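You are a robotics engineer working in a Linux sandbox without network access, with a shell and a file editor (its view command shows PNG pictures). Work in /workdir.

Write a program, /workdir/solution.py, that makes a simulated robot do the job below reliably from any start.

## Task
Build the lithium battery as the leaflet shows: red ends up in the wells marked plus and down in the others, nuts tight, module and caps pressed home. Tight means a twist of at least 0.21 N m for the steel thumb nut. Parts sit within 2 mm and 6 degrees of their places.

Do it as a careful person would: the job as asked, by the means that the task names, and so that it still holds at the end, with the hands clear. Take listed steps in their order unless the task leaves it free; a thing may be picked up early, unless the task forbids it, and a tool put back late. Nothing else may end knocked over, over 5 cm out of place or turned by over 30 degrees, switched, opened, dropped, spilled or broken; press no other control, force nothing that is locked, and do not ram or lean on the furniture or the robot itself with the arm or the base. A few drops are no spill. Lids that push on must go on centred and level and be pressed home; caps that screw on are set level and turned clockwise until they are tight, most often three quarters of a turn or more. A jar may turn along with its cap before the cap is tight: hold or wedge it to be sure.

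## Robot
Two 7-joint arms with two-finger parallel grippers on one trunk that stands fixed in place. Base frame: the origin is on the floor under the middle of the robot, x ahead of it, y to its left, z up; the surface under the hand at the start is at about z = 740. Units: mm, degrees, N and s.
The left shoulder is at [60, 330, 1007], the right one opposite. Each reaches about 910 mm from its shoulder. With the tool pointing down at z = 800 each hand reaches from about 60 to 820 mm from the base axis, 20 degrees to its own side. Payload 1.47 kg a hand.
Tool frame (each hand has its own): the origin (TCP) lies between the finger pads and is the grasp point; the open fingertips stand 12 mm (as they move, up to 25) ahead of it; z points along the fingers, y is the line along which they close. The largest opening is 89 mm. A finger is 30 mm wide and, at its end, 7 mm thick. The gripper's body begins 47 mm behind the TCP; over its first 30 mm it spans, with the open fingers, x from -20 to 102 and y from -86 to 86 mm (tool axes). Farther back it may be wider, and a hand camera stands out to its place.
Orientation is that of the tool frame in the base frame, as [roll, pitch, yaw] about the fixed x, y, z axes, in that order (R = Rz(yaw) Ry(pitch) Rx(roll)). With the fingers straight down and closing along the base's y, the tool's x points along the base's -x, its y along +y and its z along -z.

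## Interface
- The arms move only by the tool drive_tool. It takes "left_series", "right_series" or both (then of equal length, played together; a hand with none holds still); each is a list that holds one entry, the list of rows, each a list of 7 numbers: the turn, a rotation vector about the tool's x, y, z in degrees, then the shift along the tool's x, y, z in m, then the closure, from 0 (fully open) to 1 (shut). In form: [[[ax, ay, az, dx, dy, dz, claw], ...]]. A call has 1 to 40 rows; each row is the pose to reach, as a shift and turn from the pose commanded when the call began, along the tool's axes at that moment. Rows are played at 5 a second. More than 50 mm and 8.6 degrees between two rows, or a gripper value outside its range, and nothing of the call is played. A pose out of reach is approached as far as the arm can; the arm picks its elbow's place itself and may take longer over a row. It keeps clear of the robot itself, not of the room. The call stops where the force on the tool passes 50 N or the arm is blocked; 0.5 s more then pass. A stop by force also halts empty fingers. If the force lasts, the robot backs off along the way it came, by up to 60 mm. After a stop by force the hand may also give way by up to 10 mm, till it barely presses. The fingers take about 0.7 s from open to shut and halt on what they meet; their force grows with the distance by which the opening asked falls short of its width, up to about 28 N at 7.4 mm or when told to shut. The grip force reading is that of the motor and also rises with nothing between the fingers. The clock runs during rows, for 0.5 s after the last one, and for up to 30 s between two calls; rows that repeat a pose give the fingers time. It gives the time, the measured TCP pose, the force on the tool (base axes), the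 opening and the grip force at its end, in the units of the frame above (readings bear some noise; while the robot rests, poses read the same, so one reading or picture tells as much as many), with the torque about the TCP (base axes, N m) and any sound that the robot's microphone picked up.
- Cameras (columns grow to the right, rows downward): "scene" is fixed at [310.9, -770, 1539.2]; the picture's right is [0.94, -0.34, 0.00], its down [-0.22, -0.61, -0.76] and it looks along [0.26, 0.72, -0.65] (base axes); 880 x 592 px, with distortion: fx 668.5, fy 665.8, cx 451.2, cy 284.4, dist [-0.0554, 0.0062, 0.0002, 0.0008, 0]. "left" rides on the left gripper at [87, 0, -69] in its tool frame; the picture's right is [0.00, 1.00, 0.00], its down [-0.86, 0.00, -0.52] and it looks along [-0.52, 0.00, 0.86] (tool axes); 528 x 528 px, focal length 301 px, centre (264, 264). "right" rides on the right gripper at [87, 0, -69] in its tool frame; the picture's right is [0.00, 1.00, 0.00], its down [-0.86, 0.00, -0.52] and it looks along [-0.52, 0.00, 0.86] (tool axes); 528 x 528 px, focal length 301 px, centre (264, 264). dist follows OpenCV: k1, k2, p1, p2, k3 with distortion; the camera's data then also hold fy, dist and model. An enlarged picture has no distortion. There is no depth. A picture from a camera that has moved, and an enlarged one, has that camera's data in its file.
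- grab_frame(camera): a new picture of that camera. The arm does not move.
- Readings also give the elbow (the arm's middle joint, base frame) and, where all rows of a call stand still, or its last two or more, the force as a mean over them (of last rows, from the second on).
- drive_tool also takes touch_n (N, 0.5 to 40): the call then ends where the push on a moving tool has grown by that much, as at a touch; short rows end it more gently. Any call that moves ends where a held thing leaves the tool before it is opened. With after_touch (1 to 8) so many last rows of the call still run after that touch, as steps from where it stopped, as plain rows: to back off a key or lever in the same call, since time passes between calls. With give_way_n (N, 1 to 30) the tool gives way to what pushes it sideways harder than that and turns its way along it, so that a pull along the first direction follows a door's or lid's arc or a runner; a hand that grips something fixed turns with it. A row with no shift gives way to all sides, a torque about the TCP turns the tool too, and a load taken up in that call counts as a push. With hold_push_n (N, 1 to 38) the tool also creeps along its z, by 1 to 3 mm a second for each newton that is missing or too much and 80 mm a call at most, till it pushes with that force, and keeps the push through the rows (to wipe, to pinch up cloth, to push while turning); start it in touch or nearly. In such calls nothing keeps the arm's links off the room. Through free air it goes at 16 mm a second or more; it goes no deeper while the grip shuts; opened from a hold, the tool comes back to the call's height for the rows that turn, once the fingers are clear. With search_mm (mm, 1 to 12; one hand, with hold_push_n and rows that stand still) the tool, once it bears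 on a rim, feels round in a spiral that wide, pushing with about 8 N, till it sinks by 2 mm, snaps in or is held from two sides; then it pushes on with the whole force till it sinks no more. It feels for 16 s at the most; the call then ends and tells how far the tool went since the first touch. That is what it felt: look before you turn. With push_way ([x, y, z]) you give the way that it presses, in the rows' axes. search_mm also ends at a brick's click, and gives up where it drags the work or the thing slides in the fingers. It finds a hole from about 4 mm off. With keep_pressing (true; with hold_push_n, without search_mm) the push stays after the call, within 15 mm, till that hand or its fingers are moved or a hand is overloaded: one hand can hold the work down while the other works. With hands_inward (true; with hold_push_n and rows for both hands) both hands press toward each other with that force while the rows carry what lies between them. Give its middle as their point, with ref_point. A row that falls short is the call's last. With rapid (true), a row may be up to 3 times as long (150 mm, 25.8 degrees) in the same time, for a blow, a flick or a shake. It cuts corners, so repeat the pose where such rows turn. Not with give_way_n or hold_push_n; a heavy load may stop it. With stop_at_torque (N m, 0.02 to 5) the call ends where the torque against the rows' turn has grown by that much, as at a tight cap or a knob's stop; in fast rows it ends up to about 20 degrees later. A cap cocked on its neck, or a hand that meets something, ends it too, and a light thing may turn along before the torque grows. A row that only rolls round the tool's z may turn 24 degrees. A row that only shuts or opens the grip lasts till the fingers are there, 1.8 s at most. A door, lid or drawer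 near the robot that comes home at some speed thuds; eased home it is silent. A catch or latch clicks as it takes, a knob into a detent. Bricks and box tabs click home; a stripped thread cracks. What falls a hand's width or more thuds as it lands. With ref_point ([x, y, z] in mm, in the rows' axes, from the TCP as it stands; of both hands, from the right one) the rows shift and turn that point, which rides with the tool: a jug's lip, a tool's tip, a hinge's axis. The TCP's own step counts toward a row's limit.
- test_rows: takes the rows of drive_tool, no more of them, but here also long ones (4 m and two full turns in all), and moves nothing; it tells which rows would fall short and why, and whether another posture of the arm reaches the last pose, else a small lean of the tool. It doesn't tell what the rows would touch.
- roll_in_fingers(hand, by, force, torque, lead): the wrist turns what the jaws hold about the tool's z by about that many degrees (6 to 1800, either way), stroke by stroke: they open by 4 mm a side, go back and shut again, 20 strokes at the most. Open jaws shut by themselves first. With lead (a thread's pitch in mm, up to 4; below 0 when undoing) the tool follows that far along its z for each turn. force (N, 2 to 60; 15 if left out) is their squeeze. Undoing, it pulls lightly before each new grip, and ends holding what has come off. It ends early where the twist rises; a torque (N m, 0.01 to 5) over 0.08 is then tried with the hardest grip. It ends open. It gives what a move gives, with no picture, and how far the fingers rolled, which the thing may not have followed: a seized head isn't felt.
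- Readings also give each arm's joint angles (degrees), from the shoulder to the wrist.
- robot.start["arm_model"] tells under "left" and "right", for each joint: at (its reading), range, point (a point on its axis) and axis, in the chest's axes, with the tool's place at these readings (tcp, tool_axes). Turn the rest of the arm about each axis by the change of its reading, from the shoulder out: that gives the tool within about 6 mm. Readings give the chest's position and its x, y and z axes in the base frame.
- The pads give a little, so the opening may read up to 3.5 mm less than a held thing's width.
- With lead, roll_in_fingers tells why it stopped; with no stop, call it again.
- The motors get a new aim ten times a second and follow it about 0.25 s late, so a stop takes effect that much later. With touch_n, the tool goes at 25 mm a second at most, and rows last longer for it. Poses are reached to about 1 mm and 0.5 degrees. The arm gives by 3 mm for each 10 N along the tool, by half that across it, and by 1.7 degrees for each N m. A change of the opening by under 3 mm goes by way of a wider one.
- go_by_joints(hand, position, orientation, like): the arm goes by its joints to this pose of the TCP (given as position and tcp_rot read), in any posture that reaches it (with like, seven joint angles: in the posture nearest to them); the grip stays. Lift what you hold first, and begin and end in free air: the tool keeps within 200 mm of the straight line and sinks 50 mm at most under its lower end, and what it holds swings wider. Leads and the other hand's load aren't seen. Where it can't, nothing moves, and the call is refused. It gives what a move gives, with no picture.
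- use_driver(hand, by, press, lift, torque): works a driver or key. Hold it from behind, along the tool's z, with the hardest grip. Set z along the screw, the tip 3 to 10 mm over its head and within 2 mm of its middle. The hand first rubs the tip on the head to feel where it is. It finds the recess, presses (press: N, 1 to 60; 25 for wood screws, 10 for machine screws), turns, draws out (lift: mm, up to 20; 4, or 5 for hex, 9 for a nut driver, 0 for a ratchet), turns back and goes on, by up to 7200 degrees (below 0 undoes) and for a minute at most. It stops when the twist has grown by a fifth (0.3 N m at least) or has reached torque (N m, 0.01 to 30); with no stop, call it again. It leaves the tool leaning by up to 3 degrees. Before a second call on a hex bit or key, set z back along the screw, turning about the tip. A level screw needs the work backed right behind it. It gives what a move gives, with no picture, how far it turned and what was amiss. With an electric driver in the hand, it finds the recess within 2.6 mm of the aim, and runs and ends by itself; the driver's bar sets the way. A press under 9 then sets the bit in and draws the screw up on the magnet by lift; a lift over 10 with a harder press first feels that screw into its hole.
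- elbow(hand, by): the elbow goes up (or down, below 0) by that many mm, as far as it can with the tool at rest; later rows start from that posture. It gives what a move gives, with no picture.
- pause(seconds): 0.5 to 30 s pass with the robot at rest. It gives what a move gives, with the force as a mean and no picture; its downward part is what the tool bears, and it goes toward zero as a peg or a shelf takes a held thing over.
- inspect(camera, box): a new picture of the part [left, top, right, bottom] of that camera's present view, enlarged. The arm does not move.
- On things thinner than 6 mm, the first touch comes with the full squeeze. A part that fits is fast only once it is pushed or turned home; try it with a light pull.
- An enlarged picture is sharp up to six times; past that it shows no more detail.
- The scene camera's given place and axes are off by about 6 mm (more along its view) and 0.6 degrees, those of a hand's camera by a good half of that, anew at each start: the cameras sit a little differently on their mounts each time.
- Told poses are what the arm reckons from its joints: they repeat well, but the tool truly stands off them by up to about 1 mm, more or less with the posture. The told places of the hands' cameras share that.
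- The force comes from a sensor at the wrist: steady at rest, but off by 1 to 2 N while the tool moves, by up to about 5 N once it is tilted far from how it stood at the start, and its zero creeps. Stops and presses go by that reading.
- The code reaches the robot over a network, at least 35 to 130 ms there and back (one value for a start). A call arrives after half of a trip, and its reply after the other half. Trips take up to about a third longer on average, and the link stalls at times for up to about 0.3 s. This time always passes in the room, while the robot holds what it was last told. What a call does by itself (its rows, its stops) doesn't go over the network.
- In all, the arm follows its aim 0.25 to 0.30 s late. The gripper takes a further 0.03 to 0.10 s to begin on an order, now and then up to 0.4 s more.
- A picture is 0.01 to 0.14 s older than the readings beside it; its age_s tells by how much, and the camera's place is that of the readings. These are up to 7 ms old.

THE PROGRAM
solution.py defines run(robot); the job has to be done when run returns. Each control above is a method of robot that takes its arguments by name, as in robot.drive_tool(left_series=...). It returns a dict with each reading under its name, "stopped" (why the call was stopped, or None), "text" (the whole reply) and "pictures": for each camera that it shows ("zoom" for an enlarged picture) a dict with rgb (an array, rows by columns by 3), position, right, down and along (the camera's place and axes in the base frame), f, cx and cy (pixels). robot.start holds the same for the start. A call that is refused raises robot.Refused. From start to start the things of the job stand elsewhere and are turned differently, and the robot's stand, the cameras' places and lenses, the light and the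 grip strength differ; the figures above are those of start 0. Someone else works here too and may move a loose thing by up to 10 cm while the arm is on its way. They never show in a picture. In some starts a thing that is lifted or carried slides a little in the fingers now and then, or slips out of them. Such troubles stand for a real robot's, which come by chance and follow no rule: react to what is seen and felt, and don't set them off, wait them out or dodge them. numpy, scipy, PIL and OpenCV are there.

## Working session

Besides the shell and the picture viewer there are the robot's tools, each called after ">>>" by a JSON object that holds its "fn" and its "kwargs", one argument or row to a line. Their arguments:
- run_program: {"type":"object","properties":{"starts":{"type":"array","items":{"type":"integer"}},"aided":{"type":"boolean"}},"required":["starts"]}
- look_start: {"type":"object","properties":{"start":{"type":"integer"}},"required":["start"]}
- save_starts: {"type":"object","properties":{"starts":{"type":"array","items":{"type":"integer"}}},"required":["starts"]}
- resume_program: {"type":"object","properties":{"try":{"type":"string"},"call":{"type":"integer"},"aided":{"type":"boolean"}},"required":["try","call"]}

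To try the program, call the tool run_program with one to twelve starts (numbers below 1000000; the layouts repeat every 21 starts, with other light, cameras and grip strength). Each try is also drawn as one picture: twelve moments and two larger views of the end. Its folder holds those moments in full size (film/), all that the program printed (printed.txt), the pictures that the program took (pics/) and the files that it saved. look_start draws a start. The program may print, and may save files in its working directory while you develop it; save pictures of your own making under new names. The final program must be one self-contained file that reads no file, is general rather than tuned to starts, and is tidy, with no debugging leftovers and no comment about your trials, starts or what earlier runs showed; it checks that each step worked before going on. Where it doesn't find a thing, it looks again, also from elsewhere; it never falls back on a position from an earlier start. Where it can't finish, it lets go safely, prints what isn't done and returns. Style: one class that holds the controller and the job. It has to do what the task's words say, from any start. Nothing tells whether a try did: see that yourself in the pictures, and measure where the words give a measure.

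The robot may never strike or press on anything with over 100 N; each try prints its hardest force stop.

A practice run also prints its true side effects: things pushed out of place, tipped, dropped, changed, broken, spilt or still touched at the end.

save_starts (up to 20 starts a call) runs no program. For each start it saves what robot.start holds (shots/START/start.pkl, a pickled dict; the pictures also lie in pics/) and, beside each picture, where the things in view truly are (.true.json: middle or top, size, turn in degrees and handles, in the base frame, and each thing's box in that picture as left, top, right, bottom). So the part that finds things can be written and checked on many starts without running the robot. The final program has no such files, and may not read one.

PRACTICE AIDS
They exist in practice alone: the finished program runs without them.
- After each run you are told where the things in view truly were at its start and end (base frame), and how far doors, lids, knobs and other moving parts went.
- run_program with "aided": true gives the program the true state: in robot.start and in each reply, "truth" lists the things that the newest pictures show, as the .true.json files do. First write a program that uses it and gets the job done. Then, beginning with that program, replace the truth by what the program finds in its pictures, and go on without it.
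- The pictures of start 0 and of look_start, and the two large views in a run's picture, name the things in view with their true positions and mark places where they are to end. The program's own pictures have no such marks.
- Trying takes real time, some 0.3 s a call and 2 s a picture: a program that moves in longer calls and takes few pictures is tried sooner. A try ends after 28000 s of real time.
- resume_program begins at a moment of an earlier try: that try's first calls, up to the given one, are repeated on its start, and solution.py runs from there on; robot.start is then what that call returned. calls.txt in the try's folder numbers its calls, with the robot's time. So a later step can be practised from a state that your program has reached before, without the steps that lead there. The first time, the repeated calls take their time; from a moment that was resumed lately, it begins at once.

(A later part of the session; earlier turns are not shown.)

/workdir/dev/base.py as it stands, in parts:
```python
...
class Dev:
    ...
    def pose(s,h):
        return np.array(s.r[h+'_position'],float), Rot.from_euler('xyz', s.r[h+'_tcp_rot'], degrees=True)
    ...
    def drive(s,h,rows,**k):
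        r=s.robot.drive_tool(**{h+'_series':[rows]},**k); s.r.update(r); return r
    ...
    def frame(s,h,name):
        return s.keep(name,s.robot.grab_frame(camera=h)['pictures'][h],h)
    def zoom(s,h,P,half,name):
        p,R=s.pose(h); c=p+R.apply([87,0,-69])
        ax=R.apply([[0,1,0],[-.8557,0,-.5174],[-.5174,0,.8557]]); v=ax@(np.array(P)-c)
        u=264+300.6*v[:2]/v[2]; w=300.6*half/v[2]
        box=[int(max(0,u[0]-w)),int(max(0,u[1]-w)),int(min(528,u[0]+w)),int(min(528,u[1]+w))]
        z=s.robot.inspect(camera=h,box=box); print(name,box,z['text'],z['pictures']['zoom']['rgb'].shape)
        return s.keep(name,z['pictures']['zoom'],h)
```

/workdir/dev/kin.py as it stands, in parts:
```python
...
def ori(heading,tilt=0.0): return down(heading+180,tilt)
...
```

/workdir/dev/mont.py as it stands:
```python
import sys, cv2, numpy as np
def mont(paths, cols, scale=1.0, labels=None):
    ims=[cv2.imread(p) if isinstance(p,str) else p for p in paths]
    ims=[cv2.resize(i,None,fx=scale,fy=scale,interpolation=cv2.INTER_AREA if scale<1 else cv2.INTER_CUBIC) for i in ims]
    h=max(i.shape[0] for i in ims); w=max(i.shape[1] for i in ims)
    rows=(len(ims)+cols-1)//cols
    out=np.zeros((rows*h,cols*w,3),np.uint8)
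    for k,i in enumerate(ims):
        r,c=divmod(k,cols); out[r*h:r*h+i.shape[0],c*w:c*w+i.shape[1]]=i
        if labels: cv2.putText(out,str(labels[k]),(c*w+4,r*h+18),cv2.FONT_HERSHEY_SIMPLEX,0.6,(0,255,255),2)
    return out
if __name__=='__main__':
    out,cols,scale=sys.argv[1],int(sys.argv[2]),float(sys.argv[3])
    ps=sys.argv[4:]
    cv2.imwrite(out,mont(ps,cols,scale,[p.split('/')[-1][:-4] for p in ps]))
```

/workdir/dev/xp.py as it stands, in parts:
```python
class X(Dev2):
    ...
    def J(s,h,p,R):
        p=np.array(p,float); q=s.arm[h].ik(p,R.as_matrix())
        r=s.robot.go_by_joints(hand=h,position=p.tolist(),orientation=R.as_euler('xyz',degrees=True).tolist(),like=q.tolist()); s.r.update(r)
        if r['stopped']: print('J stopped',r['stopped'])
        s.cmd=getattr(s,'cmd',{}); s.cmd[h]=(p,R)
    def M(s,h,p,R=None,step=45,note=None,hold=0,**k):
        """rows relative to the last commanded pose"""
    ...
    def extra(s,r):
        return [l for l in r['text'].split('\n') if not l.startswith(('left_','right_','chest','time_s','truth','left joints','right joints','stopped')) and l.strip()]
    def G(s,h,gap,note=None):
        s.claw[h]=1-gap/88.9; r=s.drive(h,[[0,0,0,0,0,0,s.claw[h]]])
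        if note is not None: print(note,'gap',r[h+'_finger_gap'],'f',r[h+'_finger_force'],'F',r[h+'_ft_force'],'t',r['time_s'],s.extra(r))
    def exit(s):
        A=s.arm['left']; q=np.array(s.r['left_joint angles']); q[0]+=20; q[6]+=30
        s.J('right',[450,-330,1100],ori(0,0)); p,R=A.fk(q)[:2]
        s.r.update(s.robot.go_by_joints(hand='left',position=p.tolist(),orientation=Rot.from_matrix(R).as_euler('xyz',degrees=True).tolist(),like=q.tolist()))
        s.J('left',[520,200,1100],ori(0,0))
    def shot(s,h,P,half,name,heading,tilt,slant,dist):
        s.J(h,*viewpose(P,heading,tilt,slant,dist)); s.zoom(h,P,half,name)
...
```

View /workdir/view/a.png

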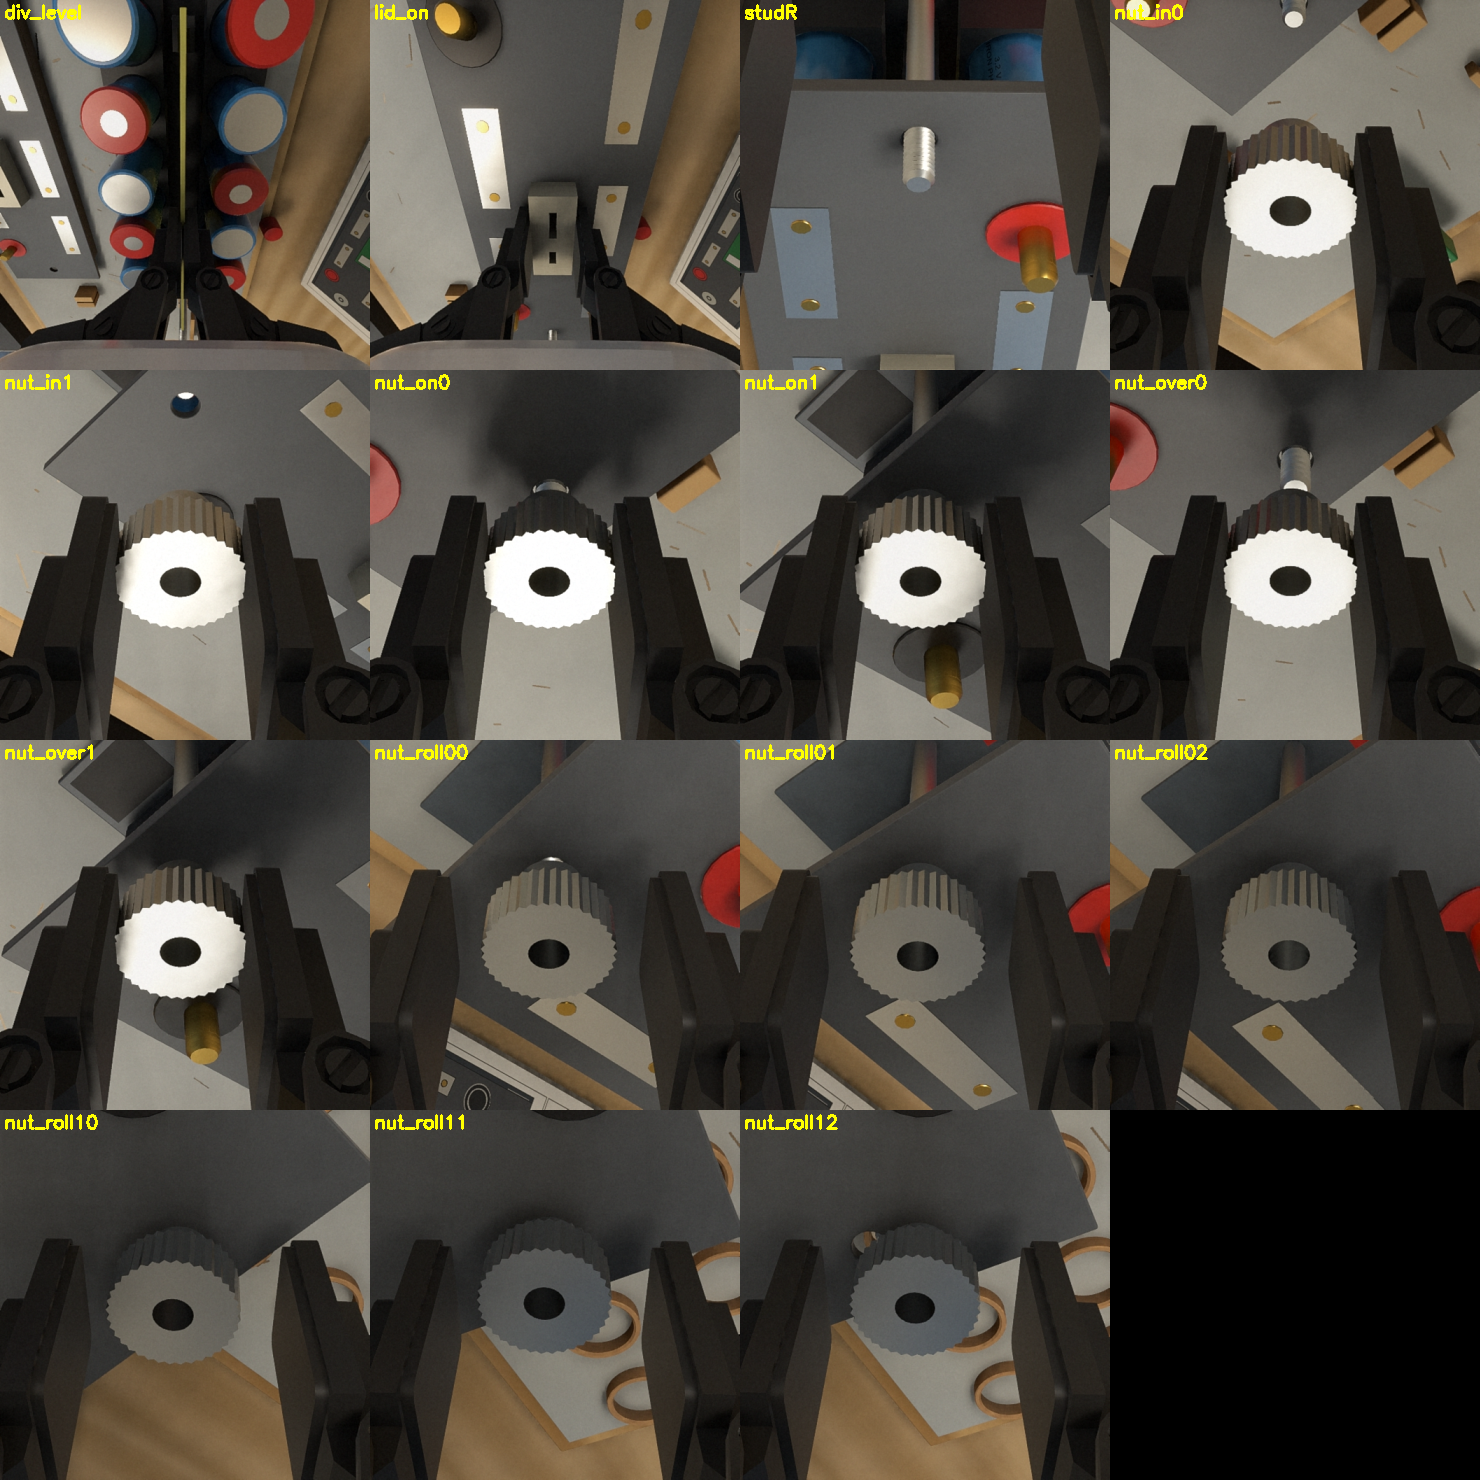

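```bash
cd /workdir
cat > dev/x4.py <<'E'
def go(d):
    T=np.array([420,-239,784.]); H=np.array([485,-39,0.]); L=np.array([325,-39,0.])
    d.J('left',[450,330,1100],ori(0,0)); h='right'
    R=ori(0,0); d.J(h,T+130*Z,R); d.G(h,20)
    d.M(h,[T[0],T[1],817-14+25]); d.G(h,0); d.M(h,T+200*Z)
    R=ori(90,0); d.J(h,H+984*Z,R)
    C=H+[0,100,784]; arm=np.array([0,-100,77.]); t=Rot.from_euler('x',-3,degrees=True)
    d.M(h,C+[0,-3,20]+t.apply(arm),t*R); d.M(h,C+[0,-3,0]+t.apply(arm),step=5,touch_n=4)
    d.M(h,C+[0,0,0]+t.apply(arm),step=2); d.M(h,C+[0,-.5,-3]+arm,R,step=2)
    d.M(h,H+[0,-.5,826],step=5,touch_n=8,note='div in')
    d.G(h,12); d.M(h,H+900*Z)
    d.J(h,L+900*Z,R); d.G(h,40); d.M(h,L+(765.5+27)*Z); d.G(h,0,'grip'); d.M(h,L+930*Z)
    P=H+[-1.5,-.7,0]
    d.M(h,P+890*Z,note='over',hold=2); d.M(h,P+855*Z,step=3,touch_n=8,note='lid on'); d.frame(h,'lid_on')
    d.M(h,d.cmd[h][0],hold=3,hold_push_n=10,note='press'); d.G(h,40,'open'); d.M(h,H+950*Z)
    d.shot(h,H+[0,137,845],45,'studL',0,0,55,220)
    N,S=np.array([291,-417,0.]),H+[-.5,-137,0]
    R=ori(-170,0); d.J(h,N+900*Z,ori(0,0)); d.G(h,45); d.M(h,N+776*Z); d.G(h,0,'grip'); d.M(h,N+950*Z)
    d.J(h,S+950*Z,R); print(d.r[h+'_joint angles']); d.M(h,S+895*Z,note='over')
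    d.M(h,S+865*Z,step=3,touch_n=5,note='nut on'); print(d.r['text'][-200:])
    d.J(h,d.cmd[h][0],R) if False else None
    def spin(deg,c,dz=0,**k):
        n=int(np.ceil(abs(deg)/23.9)); rows=[[0,0,float(deg*i/n),0,0,float(dz*i/n/1000),c] for i in range(1,n+1)]
        r=d.drive(h,rows,**k); print('spin',deg,d.pose(h)[0],r[h+'_tcp_rot'],r[h+'_joint angles'][6],r[h+'_finger_gap'],r[h+'_ft_force'],r[h+'_moment'],r['time_s'],r['stopped'],d.extra(r)); return r
    j=d.r[h+'_joint angles'][6]
    r=spin(-10,1.); sg=np.sign(j-r[h+'_joint angles'][6]); print('sign',sg)
    for i in range(12):
        j=d.r[h+'_joint angles'][6]; deg=160-sg*j
        if i<2: r=spin(deg,d.claw[h],hold_push_n=3,stop_at_torque=.1)
        else: r=spin(deg,d.claw[h],dz=deg/360*1.25,stop_at_torque=.1)
        if i in(0,3): d.zoom(h,d.pose(h)[0]-25*Z,40,f'nut_{i}')
        if r['stopped']: break
        d.G(h,36); spin(-320,d.claw[h]); d.G(h,22)
    d.zoom(h,d.pose(h)[0]-25*Z,40,f'nut_end')
    r=d.robot.roll_in_fingers(hand=h,by=360,lead=1.25,torque=0.3); d.r.update(r)
    print('roll',d.pose(h)[0],r[h+'_tcp_rot'],r[h+'_finger_gap'],r[h+'_ft_force'],r[h+'_moment'],r['time_s'],r['stopped'],d.extra(r)); d.zoom(h,d.pose(h)[0]-25*Z,40,f'nut_roll')
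    d.cmd[h]=d.pose(h); d.G(h,0,'grip')
    for i in range(6): r=spin(4,1.)
    d.G(h,40);  d.cmd[h]=d.pose(h); d.M(h,S+950*Z)
    for n,P in (('mod',[404,-353,770]),('capk',[383,-453,755]),('capr',[579,-111,755])):
        for k,hd in enumerate((-60,60)): d.shot(h,np.array(P,float),50,f'{n}{k}',hd,10,25,220)
E
cat dev/base.py dev/kin.py dev/model.py dev/xp.py dev/x4.py > solution.py
```

```text
(no output)
```

>>> {"fn": "resume_program", "kwargs": {
  "try": "012_start16",
  "call": 130,
  "aided": true
}}

```text
start 16: the program ran to its end; ended at 372 s after 110 calls; force stops 0; side effects: none; picture: runs/016_start16/film.png
truly, at the start (base frame, mm): lithium cell middle [573.0, 242.0, 786.0], turned 34.0 degrees; lithium cell middle [269.0, 356.0, 775.0], turned -7.0 degrees; lithium cell middle [315.0, 162.0, 786.0], turned 25.0 degrees; lithium cell middle [381.0, 286.0, 786.0], turned -166.0 degrees; lithium cell middle [384.0, 363.0, 775.0], turned -127.0 degrees; lithium cell middle [381.0, 162.0, 786.0], turned 51.0 degrees; lithium cell middle [504.0, 371.0, 775.0], turned 6.0 degrees; lithium cell middle [447.0, 224.0, 786.0], turned 44.0 degrees; lithium cell middle [447.0, 162.0, 786.0], turned -51.0 degrees; lithium cell middle [596.0, 154.0, 775.0], turned 152.0 degrees; lithium cell middle [513.0, 224.0, 786.0], turned -3.0 degrees; lithium cell middle [253.0, 170.0, 786.0], turned 5.0 degrees; cell divider middle [420.0, -239.0, 784.0], turned 0.0 degrees; contact lid middle [325.0, -39.0, 765.0], turned -90.0 degrees; steel thumb nut middle [228.0, -153.0, 751.0], turned 117.0 degrees; steel thumb nut middle [291.0, -417.0, 751.0], turned 51.0 degrees
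truly, at the end (base frame, mm): lithium cell middle [531.0, -154.0, 795.0], turned 51.0 degrees; lithium cell middle [508.0, -78.0, 795.0], turned 10.0 degrees; lithium cell middle [519.0, -116.0, 795.0], turned 42.0 degrees; lithium cell middle [496.0, -40.0, 795.0], turned -150.0 degrees; lithium cell middle [484.0, -2.0, 795.0], turned -109.0 degrees; lithium cell middle [472.0, 36.0, 795.0], turned 69.0 degrees; lithium cell middle [582.0, -97.0, 795.0], turned 23.0 degrees; lithium cell middle [594.0, -135.0, 795.0], turned 56.0 degrees; lithium cell middle [570.0, -58.0, 795.0], turned -35.0 degrees; lithium cell middle [558.0, -20.0, 795.0], turned 169.0 degrees; lithium cell middle [546.0, 18.0, 795.0], turned 14.0 degrees; lithium cell middle [536.0, 56.0, 795.0], turned 22.0 degrees; cell divider middle [533.0, -48.0, 793.0], turned 107.0 degrees; contact lid middle [533.0, -49.0, 836.0], turned -73.0 degrees; steel thumb nut middle [228.0, -153.0, 751.0], turned 117.0 degrees; steel thumb nut middle [651.0, -259.0, 751.0], turned -130.0 degrees
```

```bash
cd /workdir; R=$(ls -d runs/*|tail -1); echo $R; grep -v "times; it" $R/out.txt| cut -c1-500 ; python3 dev/mont.py view/a.png 4 0.6 $R/{lid_on,studL}.png $R/nut_*.png $R/{mod,cap}*.png
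```

```text
runs/016_start16
div in to [485.  -39.5 826. ] err [ 0.3  0.2 11.2] [-0.2 -0.   0.1] F [-0.2, 1.0, -0.1] M [-0.12, -0.11, 0.01] gap 1.9 t 256.4 stopped in row 7 (right hand): the force on the tool changed by as much as was asked; the commanded pose now lies on the row's line, as far along as the tool got []
grip gap 24.0 f 26.5 F [-1.4, -0.7, 2.0] t 263.1 []
over to [483.5 -39.7 890. ] err [ 0.2 -0.1 -0.3] [ 0.1  0.1 -0.2] F [-0.5, 0.3, -3.3] M [-0.05, -0.06, -0.01] gap 24.0 t 266.4  []
lid on to [483.5 -39.7 855. ] err [ 0.4  0.5 17. ] [-0.3 -0.2 -0.4] F [0.4, 1.9, -2.3] M [-0.06, -0.09, -0.04] gap 24.0 t 268.8 stopped in row 9 (right hand): the force on the tool changed by as much as was asked; the commanded pose now lies on the row's line, as far along as the tool got []
press to [483.9 -39.2 872. ] err [0.1 0.  0. ] [-0.  -0.1  0.2] F [-2.3, -0.5, 7.2] M [-0.36, -0.06, -0.14] gap 24.0 t 270.3  []
open gap 39.6 f 0.1 F [-0.4, 0.4, -0.5] t 271.7 []
grip gap 27.6 f 26.8 F [-0.6, 0.4, -0.1] t 281.5 []
[18.0, -2.3, 1.9, 122.4, 0.3, 59.9, -170.3]
over to [ 484.5 -176.   895. ] err [0.  0.4 0. ] [ 0.18  0.13 -0.1 ] F [-0.5, 0.6, -0.8] M [-0.09, -0.07, -0.01] gap 27.6 t 287.7  []
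nut on to [ 484.5 -176.   865. ] err [ 0.5  0.5 23.6] [ 0.18  0.13 -0.1 ] F [-0.6, 0.8, 0.0] M [-0.13, -0.09, 0.0] gap 27.6 t 289.1 stopped in row 4 (right hand): the force on the tool changed by as much as was asked; the commanded pose now lies on the row's line, as far along as the tool got []
.0], [0.0, 1.0, 0.0], [0.0, 0.0, 1.0]]
stopped in row 4 (right hand): the force on the tool changed by as much as was asked; the commanded pose now lies on the row's line, as far along as the tool got
spin -10 [ 484.4 -175.4  888.8] [-179.9, -0.2, -159.9] -145.3 27.6 [-0.7, 0.5, -0.9] [-0.07, -0.11, 0.0] 291.8 None []
sign -1.0
spin 14.699999999999989 [ 484.7 -175.6  887.9] [-180.0, -0.1, -174.7] -132.5 27.6 [-0.3, 1.3, 1.2] [-0.1, -0.07, -0.01] 292.6 None []
spin -320 [ 484.8 -176.4  887.1] [179.9, 0.1, -112.8] -175.5 35.5 [-0.3, 0.4, -0.2] [-0.06, -0.03, 0.0] 295.4 None ['right hand out of reach, approached as far as the arm can: row 3 (row 3: joint 7 at its end (1 is at the shoulder); short by 0.0 mm and 7.0 degrees)']
spin -15.400000000000006 [ 484.  -175.7  887.4] [-179.9, 0.1, -112.4] -175.7 27.1 [0.4, 0.3, 2.6] [-0.08, -0.11, -0.01] 297.3 None ['right hand out of reach, approached as far as the arm can: row 1 (row 1: joint 7 at its end (1 is at the shoulder); short by 0.0 mm and 15.0 degrees)']
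spin -320 [ 483.1 -175.9  887. ] [179.7, -0.2, -112.3] -175.5 35.5 [-0.6, 0.4, -0.4] [-0.07, -0.08, 0.0] 299.2 None ['right hand out of reach, approached as far as the arm can: row 1 (row 1: joint 7 at its end (1 is at the shoulder); short by 1.0 mm and 23.0 degrees)']
spin -15.5 [ 483.1 -175.8  887.1] [179.7, -0.2, -112.3] -175.5 27.1 [-0.5, 0.7, -0.2] [-0.11, -0.08, 0.0] 301.1 None ['right hand out of reach, approached as far as the arm can: row 1 (row 1: joint 7 at its end (1 is at the shoulder); short by 0.0 mm and 16.0 degrees)']
spin -320 [ 483.1 -175.8  887.1] [179.7, -0.2, -112.3] -175.5 35.5 [-0.5, 0.7, -0.3] [-0.11, -0.07, 0.0] 303.3 None ['right hand out of reach, approached as far as the arm can: row 1 (row 1: joint 7 at its end (1 is at the shoulder); short by 0.0 mm and 23.0 degrees)']
spin -15.5 [ 483.2 -175.9  887. ] [179.7, -0.2, -112.3] -175.5 27.1 [-0.6, 0.7, -0.2] [-0.11, -0.09, 0.0] 305.1 None ['right hand out of reach, approached as far as the arm can: row 1 (row 1: joint 7 at its end (1 is at the shoulder); short by 0.0 mm and 16.0 degrees)']
spin -320 [ 483.2 -175.9  887. ] [179.7, -0.2, -112.3] -175.5 35.5 [-0.5, 0.8, -0.4] [-0.13, -0.06, 0.0] 307.0 None ['right hand out of reach, approached as far as the arm can: row 1 (row 1: joint 7 at its end (1 is at the shoulder); short by 0.0 mm and 23.0 degrees)']
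spin -15.5 [ 483.2 -175.9  887.2] [179.8, -0.1, -112.3] -175.5 27.1 [-0.4, 0.7, -0.4] [-0.1, -0.06, 0.0] 308.9 None ['right hand out of reach, approached as far as the arm can: row 1 (row 1: joint 7 at its end (1 is at the shoulder); short by 0.0 mm and 16.0 degrees)']
spin -320 [ 483.2 -175.9  887.2] [179.7, -0.1, -112.3] -175.5 35.5 [-0.6, 0.7, -0.6] [-0.11, -0.08, -0.01] 310.7 None ['right hand out of reach, approached as far as the arm can: row 1 (row 1: joint 7 at its end (1 is at the shoulder); short by 0.0 mm and 23.0 degrees)']
spin -15.5 [ 483.2 -175.9  887.2] [179.7, -0.1, -112.3] -175.5 27.1 [-0.5, 0.5, -0.4] [-0.08, -0.07, -0.01] 312.5 None ['right hand out of reach, approached as far as the arm can: row 1 (row 1: joint 7 at its end (1 is at the shoulder); short by 0.0 mm and 16.0 degrees)']
spin -320 [ 483.2 -175.9  887.2] [179.7, -0.1, -112.3] -175.5 35.5 [-0.6, 0.6, -0.4] [-0.09, -0.09, 0.0] 314.4 None ['right hand out of reach, approached as far as the arm can: row 1 (row 1: joint 7 at its end (1 is at the shoulder); short by 0.0 mm and 23.0 degrees)']
spin -15.5 [ 483.2 -175.9  886.8] [179.7, -0.2, -112.3] -175.5 27.1 [-0.4, 0.5, -0.3] [-0.09, -0.05, 0.0] 316.4 None ['right hand out of reach, approached as far as the arm can: row 1 (row 1: joint 7 at its end (1 is at the shoulder); short by 0.0 mm and 16.0 degrees)']
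spin -320 [ 483.2 -175.9  886.8] [179.7, -0.2, -112.3] -175.5 35.5 [-0.4, 0.6, -0.3] [-0.08, -0.04, 0.0] 318.6 None ['right hand out of reach, approached as far as the arm can: row 1 (row 1: joint 7 at its end (1 is at the shoulder); short by 0.0 mm and 23.0 degrees)']
spin -15.5 [ 482.  -175.   888.4] [179.5, 0.0, -112.2] -175.5 22.3 [-3.0, 1.9, 3.3] [0.0, 0.04, 0.0] 320.4 None ['right hand out of reach, approached as far as the arm can: row 1 (row 1: joint 7 at its end (1 is at the shoulder); short by 0.0 mm and 16.0 degrees)']
spin -320 [ 481.9 -174.9  888.4] [179.4, 0.0, -112.2] -175.5 35.5 [-0.4, 0.6, -0.3] [-0.1, -0.05, 0.0] 322.7 None ['right hand out of reach, approached as far as the arm can: row 1 (row 1: joint 7 at its end (1 is at the shoulder); short by 2.0 mm and 23.0 degrees)']
spin -15.5 [ 481.9 -174.9  888.4] [179.4, 0.0, -112.2] -175.5 21.6 [-0.4, 0.5, -0.1] [-0.08, -0.05, 0.0] 324.5 None ['right hand out of reach, approached as far as the arm can: row 1 (row 1: joint 7 at its end (1 is at the shoulder); short by 0.0 mm and 16.0 degrees)']
spin -320 [ 481.9 -174.9  888.4] [179.4, 0.0, -112.2] -175.5 35.5 [-0.4, 0.7, -0.6] [-0.12, -0.05, 0.0] 326.3 None ['right hand out of reach, approached as far as the arm can: row 1 (row 1: joint 7 at its end (1 is at the shoulder); short by 0.0 mm and 23.0 degrees)']
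spin -15.5 [ 481.9 -174.9  888.4] [179.4, 0.0, -112.2] -175.5 21.6 [0.1, 0.2, -0.4] [-0.05, 0.02, 0.0] 328.1 None ['right hand out of reach, approached as far as the arm can: row 1 (row 1: joint 7 at its end (1 is at the shoulder); short by 0.0 mm and 16.0 degrees)']
spin -320 [ 481.9 -174.9  888.4] [179.4, 0.0, -112.2] -175.5 35.5 [-0.5, 0.3, -0.5] [-0.06, -0.06, 0.0] 330.0 None ['right hand out of reach, approached as far as the arm can: row 1 (row 1: joint 7 at its end (1 is at the shoulder); short by 0.0 mm and 23.0 degrees)']
spin -15.5 [ 481.9 -174.9  888.4] [179.4, 0.0, -112.2] -175.5 21.6 [-0.4, 0.6, -0.7] [-0.1, -0.05, 0.0] 331.8 None ['right hand out of reach, approached as far as the arm can: row 1 (row 1: joint 7 at its end (1 is at the shoulder); short by 0.0 mm and 16.0 degrees)']
spin -320 [ 481.9 -174.9  888.4] [179.4, 0.0, -112.2] -175.5 35.5 [-0.1, 0.5, -0.5] [-0.08, -0.01, 0.0] 333.6 None ['right hand out of reach, approached as far as the arm can: row 1 (row 1: joint 7 at its end (1 is at the shoulder); short by 0.0 mm and 23.0 degrees)']
spin -15.5 [ 481.9 -174.9  888.4] [179.4, 0.0, -112.2] -175.5 21.6 [-0.6, 0.4, -0.6] [-0.07, -0.09, 0.0] 335.4 None ['right hand out of reach, approached as far as the arm can: row 1 (row 1: joint 7 at its end (1 is at the shoulder); short by 0.0 mm and 16.0 degrees)']
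spin -320 [ 481.9 -174.9  888.4] [179.4, 0.0, -112.2] -175.5 35.5 [-0.2, 0.5, -0.2] [-0.08, -0.02, 0.0] 337.3 None ['right hand out of reach, approached as far as the arm can: row 1 (row 1: joint 7 at its end (1 is at the shoulder); short by 0.0 mm and 23.0 degrees)']
roll [ 481.9 -174.9  888.4] [179.4, 0.0, -112.2] 0.0 [-0.1, 0.5, -0.2] [-0.07, -0.01, 0.0] 340.8 the jaws are shut, and hold nothing ['fingers rolled: 0.0', 'strokes: 0']
grip gap 0.0 f 22.4 F [-0.4, 0.8, -0.1] t 341.7 []
spin 4 [ 481.9 -174.8  888.5] [179.4, -0.1, -116.1] -171.5 0.0 [-0.2, 0.2, -0.4] [-0.04, -0.02, 0.0] 342.5 None []
spin 4 [ 482.  -175.1  888.3] [179.5, -0.1, -120.3] -167.4 0.0 [-0.2, 0.1, -0.4] [-0.02, -0.02, -0.01] 343.3 None []
spin 4 [ 482.1 -174.9  888.1] [179.5, -0.1, -124.1] -163.6 0.0 [-0.4, 0.4, -0.5] [-0.07, -0.05, -0.01] 344.1 None []
spin 4 [ 482.2 -174.9  887.9] [179.5, -0.1, -128.2] -159.6 0.0 [-0.6, 0.7, -0.5] [-0.11, -0.07, 0.0] 344.9 None []
spin 4 [ 482.3 -175.   888. ] [179.5, -0.1, -132.3] -155.6 0.0 [-0.6, 0.6, -0.5] [-0.09, -0.08, 0.0] 345.7 None []
spin 4 [ 482.4 -175.1  888.1] [179.5, -0.1, -136.3] -151.6 0.0 [-0.1, 0.3, -0.6] [-0.05, -0.03, 0.01] 346.6 None []
```

View /workdir/view/a.png

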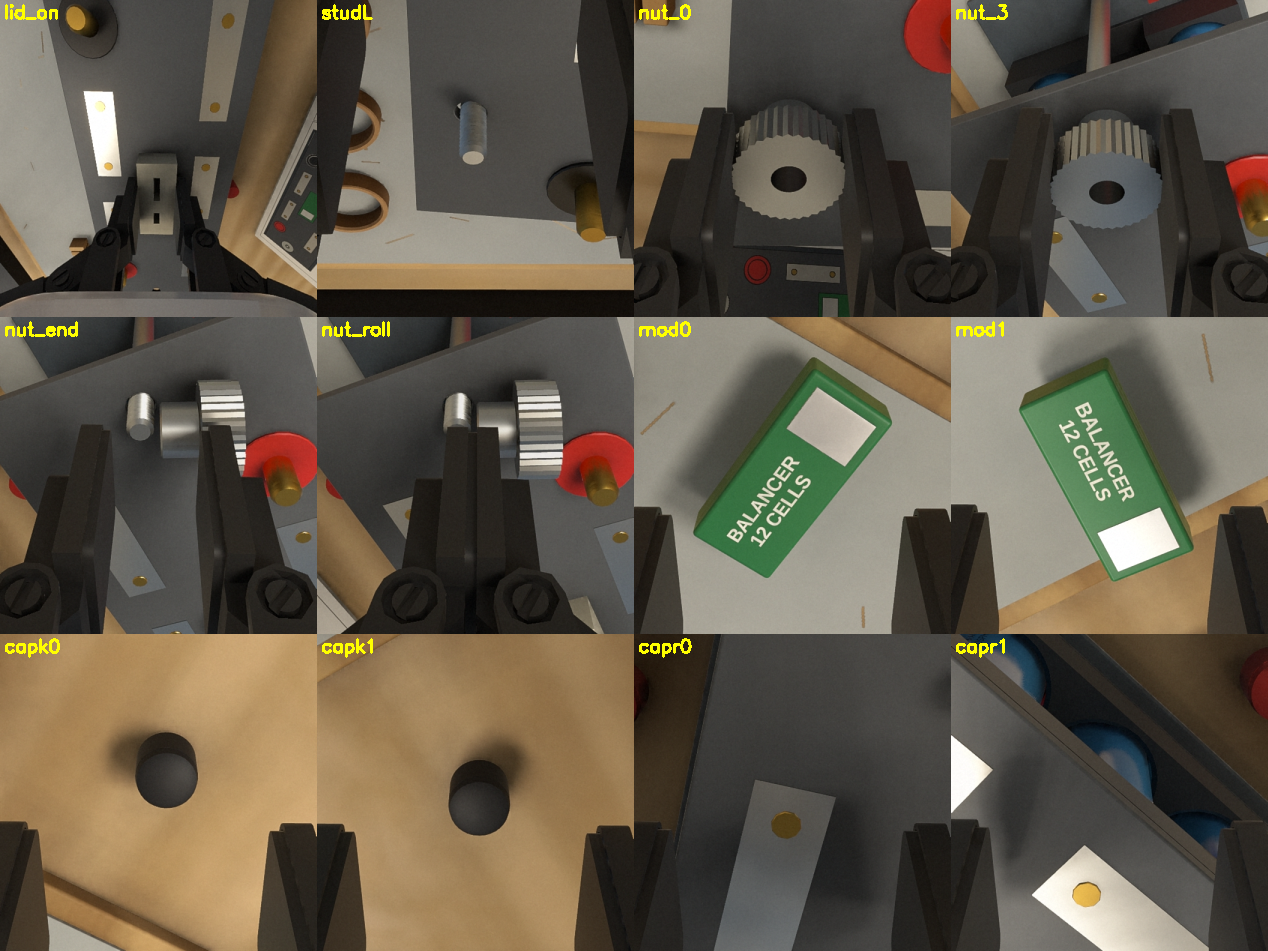

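```bash
cd /workdir; ls runs/016_start16/film; cat runs/016_start16/printed.txt | head
```

```text
00_239s.png
01_252s.png
02_266s.png
03_266s.png
04_281s.png
05_295s.png
06_312s.png
07_328s.png
08_346s.png
09_346s.png
10_364s.png
11_372s.png
```

```bash
cd /workdir; python3 dev/mont.py view/a.png 2 0.7 runs/016_start16/film/{04,08,10,11}*.png; tail -16 runs/016_start16/out.txt | cut -c1-200;  tail -16 runs/016_start16/calls.txt
```

```text
nut_end [167, 230, 359, 421] 2.75 times; it has an f, cx and cy of its own (528, 528, 3)
roll [ 481.9 -174.9  888.4] [179.4, 0.0, -112.2] 0.0 [-0.1, 0.5, -0.2] [-0.07, -0.01, 0.0] 340.8 the jaws are shut, and hold nothing ['fingers rolled: 0.0', 'strokes: 0']
nut_roll [167, 230, 359, 421] 2.75 times; it has an f, cx and cy of its own (528, 528, 3)
grip gap 0.0 f 22.4 F [-0.4, 0.8, -0.1] t 341.7 []
spin 4 [ 481.9 -174.8  888.5] [179.4, -0.1, -116.1] -171.5 0.0 [-0.2, 0.2, -0.4] [-0.04, -0.02, 0.0] 342.5 None []
spin 4 [ 482.  -175.1  888.3] [179.5, -0.1, -120.3] -167.4 0.0 [-0.2, 0.1, -0.4] [-0.02, -0.02, -0.01] 343.3 None []
spin 4 [ 482.1 -174.9  888.1] [179.5, -0.1, -124.1] -163.6 0.0 [-0.4, 0.4, -0.5] [-0.07, -0.05, -0.01] 344.1 None []
spin 4 [ 482.2 -174.9  887.9] [179.5, -0.1, -128.2] -159.6 0.0 [-0.6, 0.7, -0.5] [-0.11, -0.07, 0.0] 344.9 None []
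spin 4 [ 482.3 -175.   888. ] [179.5, -0.1, -132.3] -155.6 0.0 [-0.6, 0.6, -0.5] [-0.09, -0.08, 0.0] 345.7 None []
spin 4 [ 482.4 -175.1  888.1] [179.5, -0.1, -136.3] -151.6 0.0 [-0.1, 0.3, -0.6] [-0.05, -0.03, 0.01] 346.6 None []
mod0 [195, 214, 332, 351] 3.85 times; it has an f, cx and cy of its own (528, 528, 3)
mod1 [196, 215, 332, 352] 3.85 times; it has an f, cx and cy of its own (528, 528, 3)
capk0 [195, 215, 332, 352] 3.85 times; it has an f, cx and cy of its own (528, 528, 3)
capk1 [195, 214, 332, 351] 3.85 times; it has an f, cx and cy of its own (528, 528, 3)
capr0 [195, 215, 332, 352] 3.85 times; it has an f, cx and cy of its own (528, 528, 3)
capr1 [195, 216, 332, 353] 3.85 times; it has an f, cx and cy of its own (528, 528, 3)
225 345.7 s drive_tool
226 346.6 s drive_tool
227 347.8 s drive_tool
228 348.8 s drive_tool
229 353.8 s go_by_joints
230 353.9 s inspect
231 357.4 s go_by_joints
232 357.5 s inspect
233 360.7 s go_by_joints
234 360.8 s inspect
235 364.3 s go_by_joints
236 364.4 s inspect
237 368.8 s go_by_joints
238 368.9 s inspect
239 372.3 s go_by_joints
240 372.4 s inspect
```

View /workdir/view/a.png

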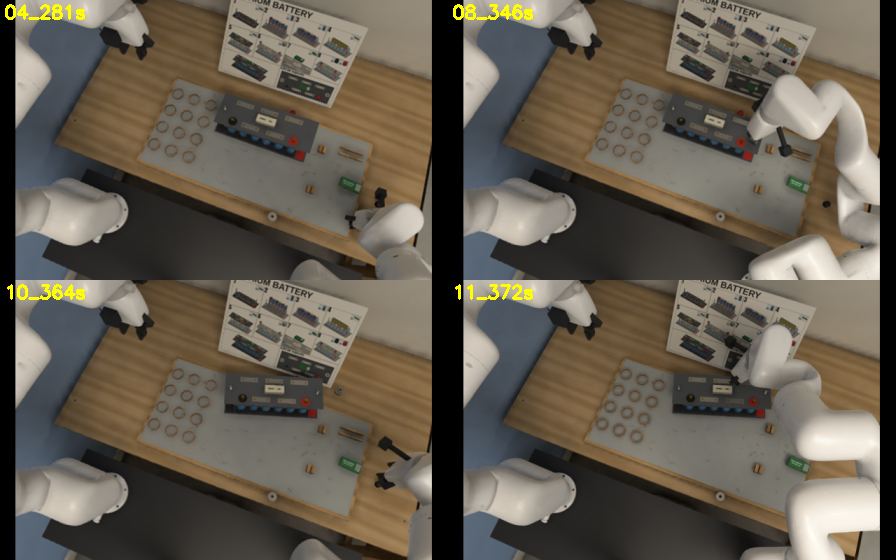

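```bash
cd /workdir
cat > dev/x5.py <<'E'
def go(d):
    H=np.array([485,-39,0.]); L=np.array([325,-39,0.]); d.exit()
    d.J('left',[450,330,1100],ori(0,0)); h='right'
    def press(P,name,top):
        d.M(h,P+(top+40)*Z); d.G(h,0); d.M(h,P+(top+18)*Z,step=3,touch_n=4,note=name+' touch')
        for f in (10,20,30,38): d.M(h,d.cmd[h][0],hold=5,hold_push_n=f,note=f'{name} press {f}')
        d.M(h,P+900*Z)
    M=np.array([404,-353,0.]); d.J(h,M+900*Z,ori(85,0)); d.G(h,48); d.M(h,M+(777-13+25)*Z); d.G(h,0,'grip'); d.M(h,M+900*Z); d.zoom(h,d.pose(h)[0]-25*Z,50,'mod_in')
    d.J(h,L+900*Z,ori(90,0)); d.M(h,L+825*Z,note='over'); d.zoom(h,d.pose(h)[0]-25*Z,50,'mod_over'); d.M(h,L+804*Z,step=2,touch_n=4,note='mod touch')
    for f in (8,16,24,32): d.M(h,d.cmd[h][0],hold=5,hold_push_n=f,note=f'mod push {f}')
    d.zoom(h,d.pose(h)[0]-25*Z,50,'mod_on'); d.G(h,45); d.M(h,L+850*Z); press(L,'mod',794.5)
    for n,C,S in (('k',np.array([382,-454.5,0]),L+[-33,98,0]),('r',np.array([577.5,-112,0]),L+[-33,-98,0])):
        d.G(h,40); d.J(h,C+900*Z,ori(-45,0)); d.M(h,C+773*Z); d.G(h,0,'grip'); d.G(h,40); d.M(h,C+900*Z,ori(45,0)); d.M(h,C+773*Z); d.G(h,0,'grip'); d.M(h,C+900*Z)
        d.J(h,S+900*Z,ori(45,0)); d.M(h,S+820*Z,note='over'); d.zoom(h,d.pose(h)[0]-25*Z,35,f'cap{n}_over'); d.M(h,S+795*Z,step=2,touch_n=4,note='cap touch')
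        for f in (6,12,18,26): d.M(h,d.cmd[h][0],hold=5,hold_push_n=f,note=f'cap push {f}')
        d.zoom(h,d.pose(h)[0]-25*Z,35,f'cap{n}_on'); d.G(h,40); d.M(h,S+850*Z); press(S,'cap',786)
    d.G(h,80); d.shot(h,L+[-33,-98,775],40,'side_r',-60,-25,60,250); d.shot(h,L+[0,0,785],50,'side_m',0,-20,55,330)
    N,S=np.array([291,-417,0.]),H+[0,-137,0]
    d.J(h,N+900*Z,ori(0,0)); d.G(h,45); d.M(h,N+776*Z); d.G(h,0,'grip'); d.M(h,N+950*Z)
    d.J(h,S+950*Z,ori(20+120,0)); print(d.r[h+'_joint angles']); d.M(h,S+895*Z,note='over')
    d.M(h,S+865*Z,step=3,touch_n=5,note='nut on')
    def show(n,r): print(n,d.pose(h)[0],r[h+'_tcp_rot'],r[h+'_joint angles'],r[h+'_finger_gap'],r[h+'_ft_force'],r[h+'_moment'],r['time_s'],r['stopped'],d.extra(r))
    dz=240/360*1.25/1000; o=1-36/88.9; c=1-23/88.9
    for i in range(6):
        rows=[[0,0,24.*k-.01,0,0,dz*k/10,c] for k in range(1,11)]
        show('turn',d.drive(h,rows,**(dict(hold_push_n=2) if i<2 else {})))
        rows=[[0,0,0,0,0,0,o]]+[[0,0,-24.*k+.01,0,0,0,o] for k in range(1,11)]+[[0,0,-239.99,0,0,0,c]]
        show('back',d.drive(h,rows))
        if i in (0,5): d.zoom(h,d.pose(h)[0]-25*Z,35,f'nut{i}')
E
cat dev/base.py dev/kin.py dev/model.py dev/xp.py dev/x5.py > solution.py
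```

```text
(no output)
```

>>> {"fn": "run_program", "kwargs": {
  "starts": [16],
  "aided": true
}}

```text
start 16: the program ran to its end; ended at 192 s after 112 calls; force stops 1, the hardest at 50 N; side effects: cells nut1 is still touched; picture: runs/017_start16/film.png
truly, at the start (base frame, mm): lithium cell middle [573.0, 242.0, 786.0], turned 34.0 degrees; lithium cell middle [269.0, 356.0, 775.0], turned -7.0 degrees; lithium cell middle [315.0, 162.0, 786.0], turned 25.0 degrees; lithium cell middle [381.0, 286.0, 786.0], turned -166.0 degrees; lithium cell middle [384.0, 363.0, 775.0], turned -127.0 degrees; lithium cell middle [381.0, 162.0, 786.0], turned 51.0 degrees; lithium cell middle [504.0, 371.0, 775.0], turned 6.0 degrees; lithium cell middle [447.0, 224.0, 786.0], turned 44.0 degrees; lithium cell middle [447.0, 162.0, 786.0], turned -51.0 degrees; lithium cell middle [596.0, 154.0, 775.0], turned 152.0 degrees; lithium cell middle [513.0, 224.0, 786.0], turned -3.0 degrees; lithium cell middle [253.0, 170.0, 786.0], turned 5.0 degrees; cell divider middle [420.0, -239.0, 784.0], turned 0.0 degrees; contact lid middle [325.0, -39.0, 765.0], turned -90.0 degrees; steel thumb nut middle [228.0, -153.0, 751.0], turned 117.0 degrees; steel thumb nut middle [291.0, -417.0, 751.0], turned 51.0 degrees
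truly, at the end (base frame, mm): lithium cell middle [573.0, 243.0, 786.0], turned 34.0 degrees; lithium cell middle [269.0, 356.0, 775.0], turned -7.0 degrees; lithium cell middle [315.0, 163.0, 786.0], turned 25.0 degrees; lithium cell middle [381.0, 287.0, 786.0], turned -166.0 degrees; lithium cell middle [384.0, 363.0, 775.0], turned -127.0 degrees; lithium cell middle [381.0, 163.0, 786.0], turned 51.0 degrees; lithium cell middle [504.0, 371.0, 775.0], turned 6.0 degrees; lithium cell middle [447.0, 225.0, 786.0], turned 44.0 degrees; lithium cell middle [447.0, 163.0, 786.0], turned -51.0 degrees; lithium cell middle [596.0, 154.0, 775.0], turned 152.0 degrees; lithium cell middle [513.0, 225.0, 786.0], turned -3.0 degrees; lithium cell middle [253.0, 171.0, 786.0], turned 5.0 degrees; cell divider middle [420.0, -238.0, 784.0], turned 0.0 degrees; contact lid middle [325.0, -39.0, 765.0], turned -90.0 degrees; steel thumb nut middle [228.0, -153.0, 751.0], turned 117.0 degrees; steel thumb nut middle [485.0, -176.0, 848.0], turned -174.0 degrees
```

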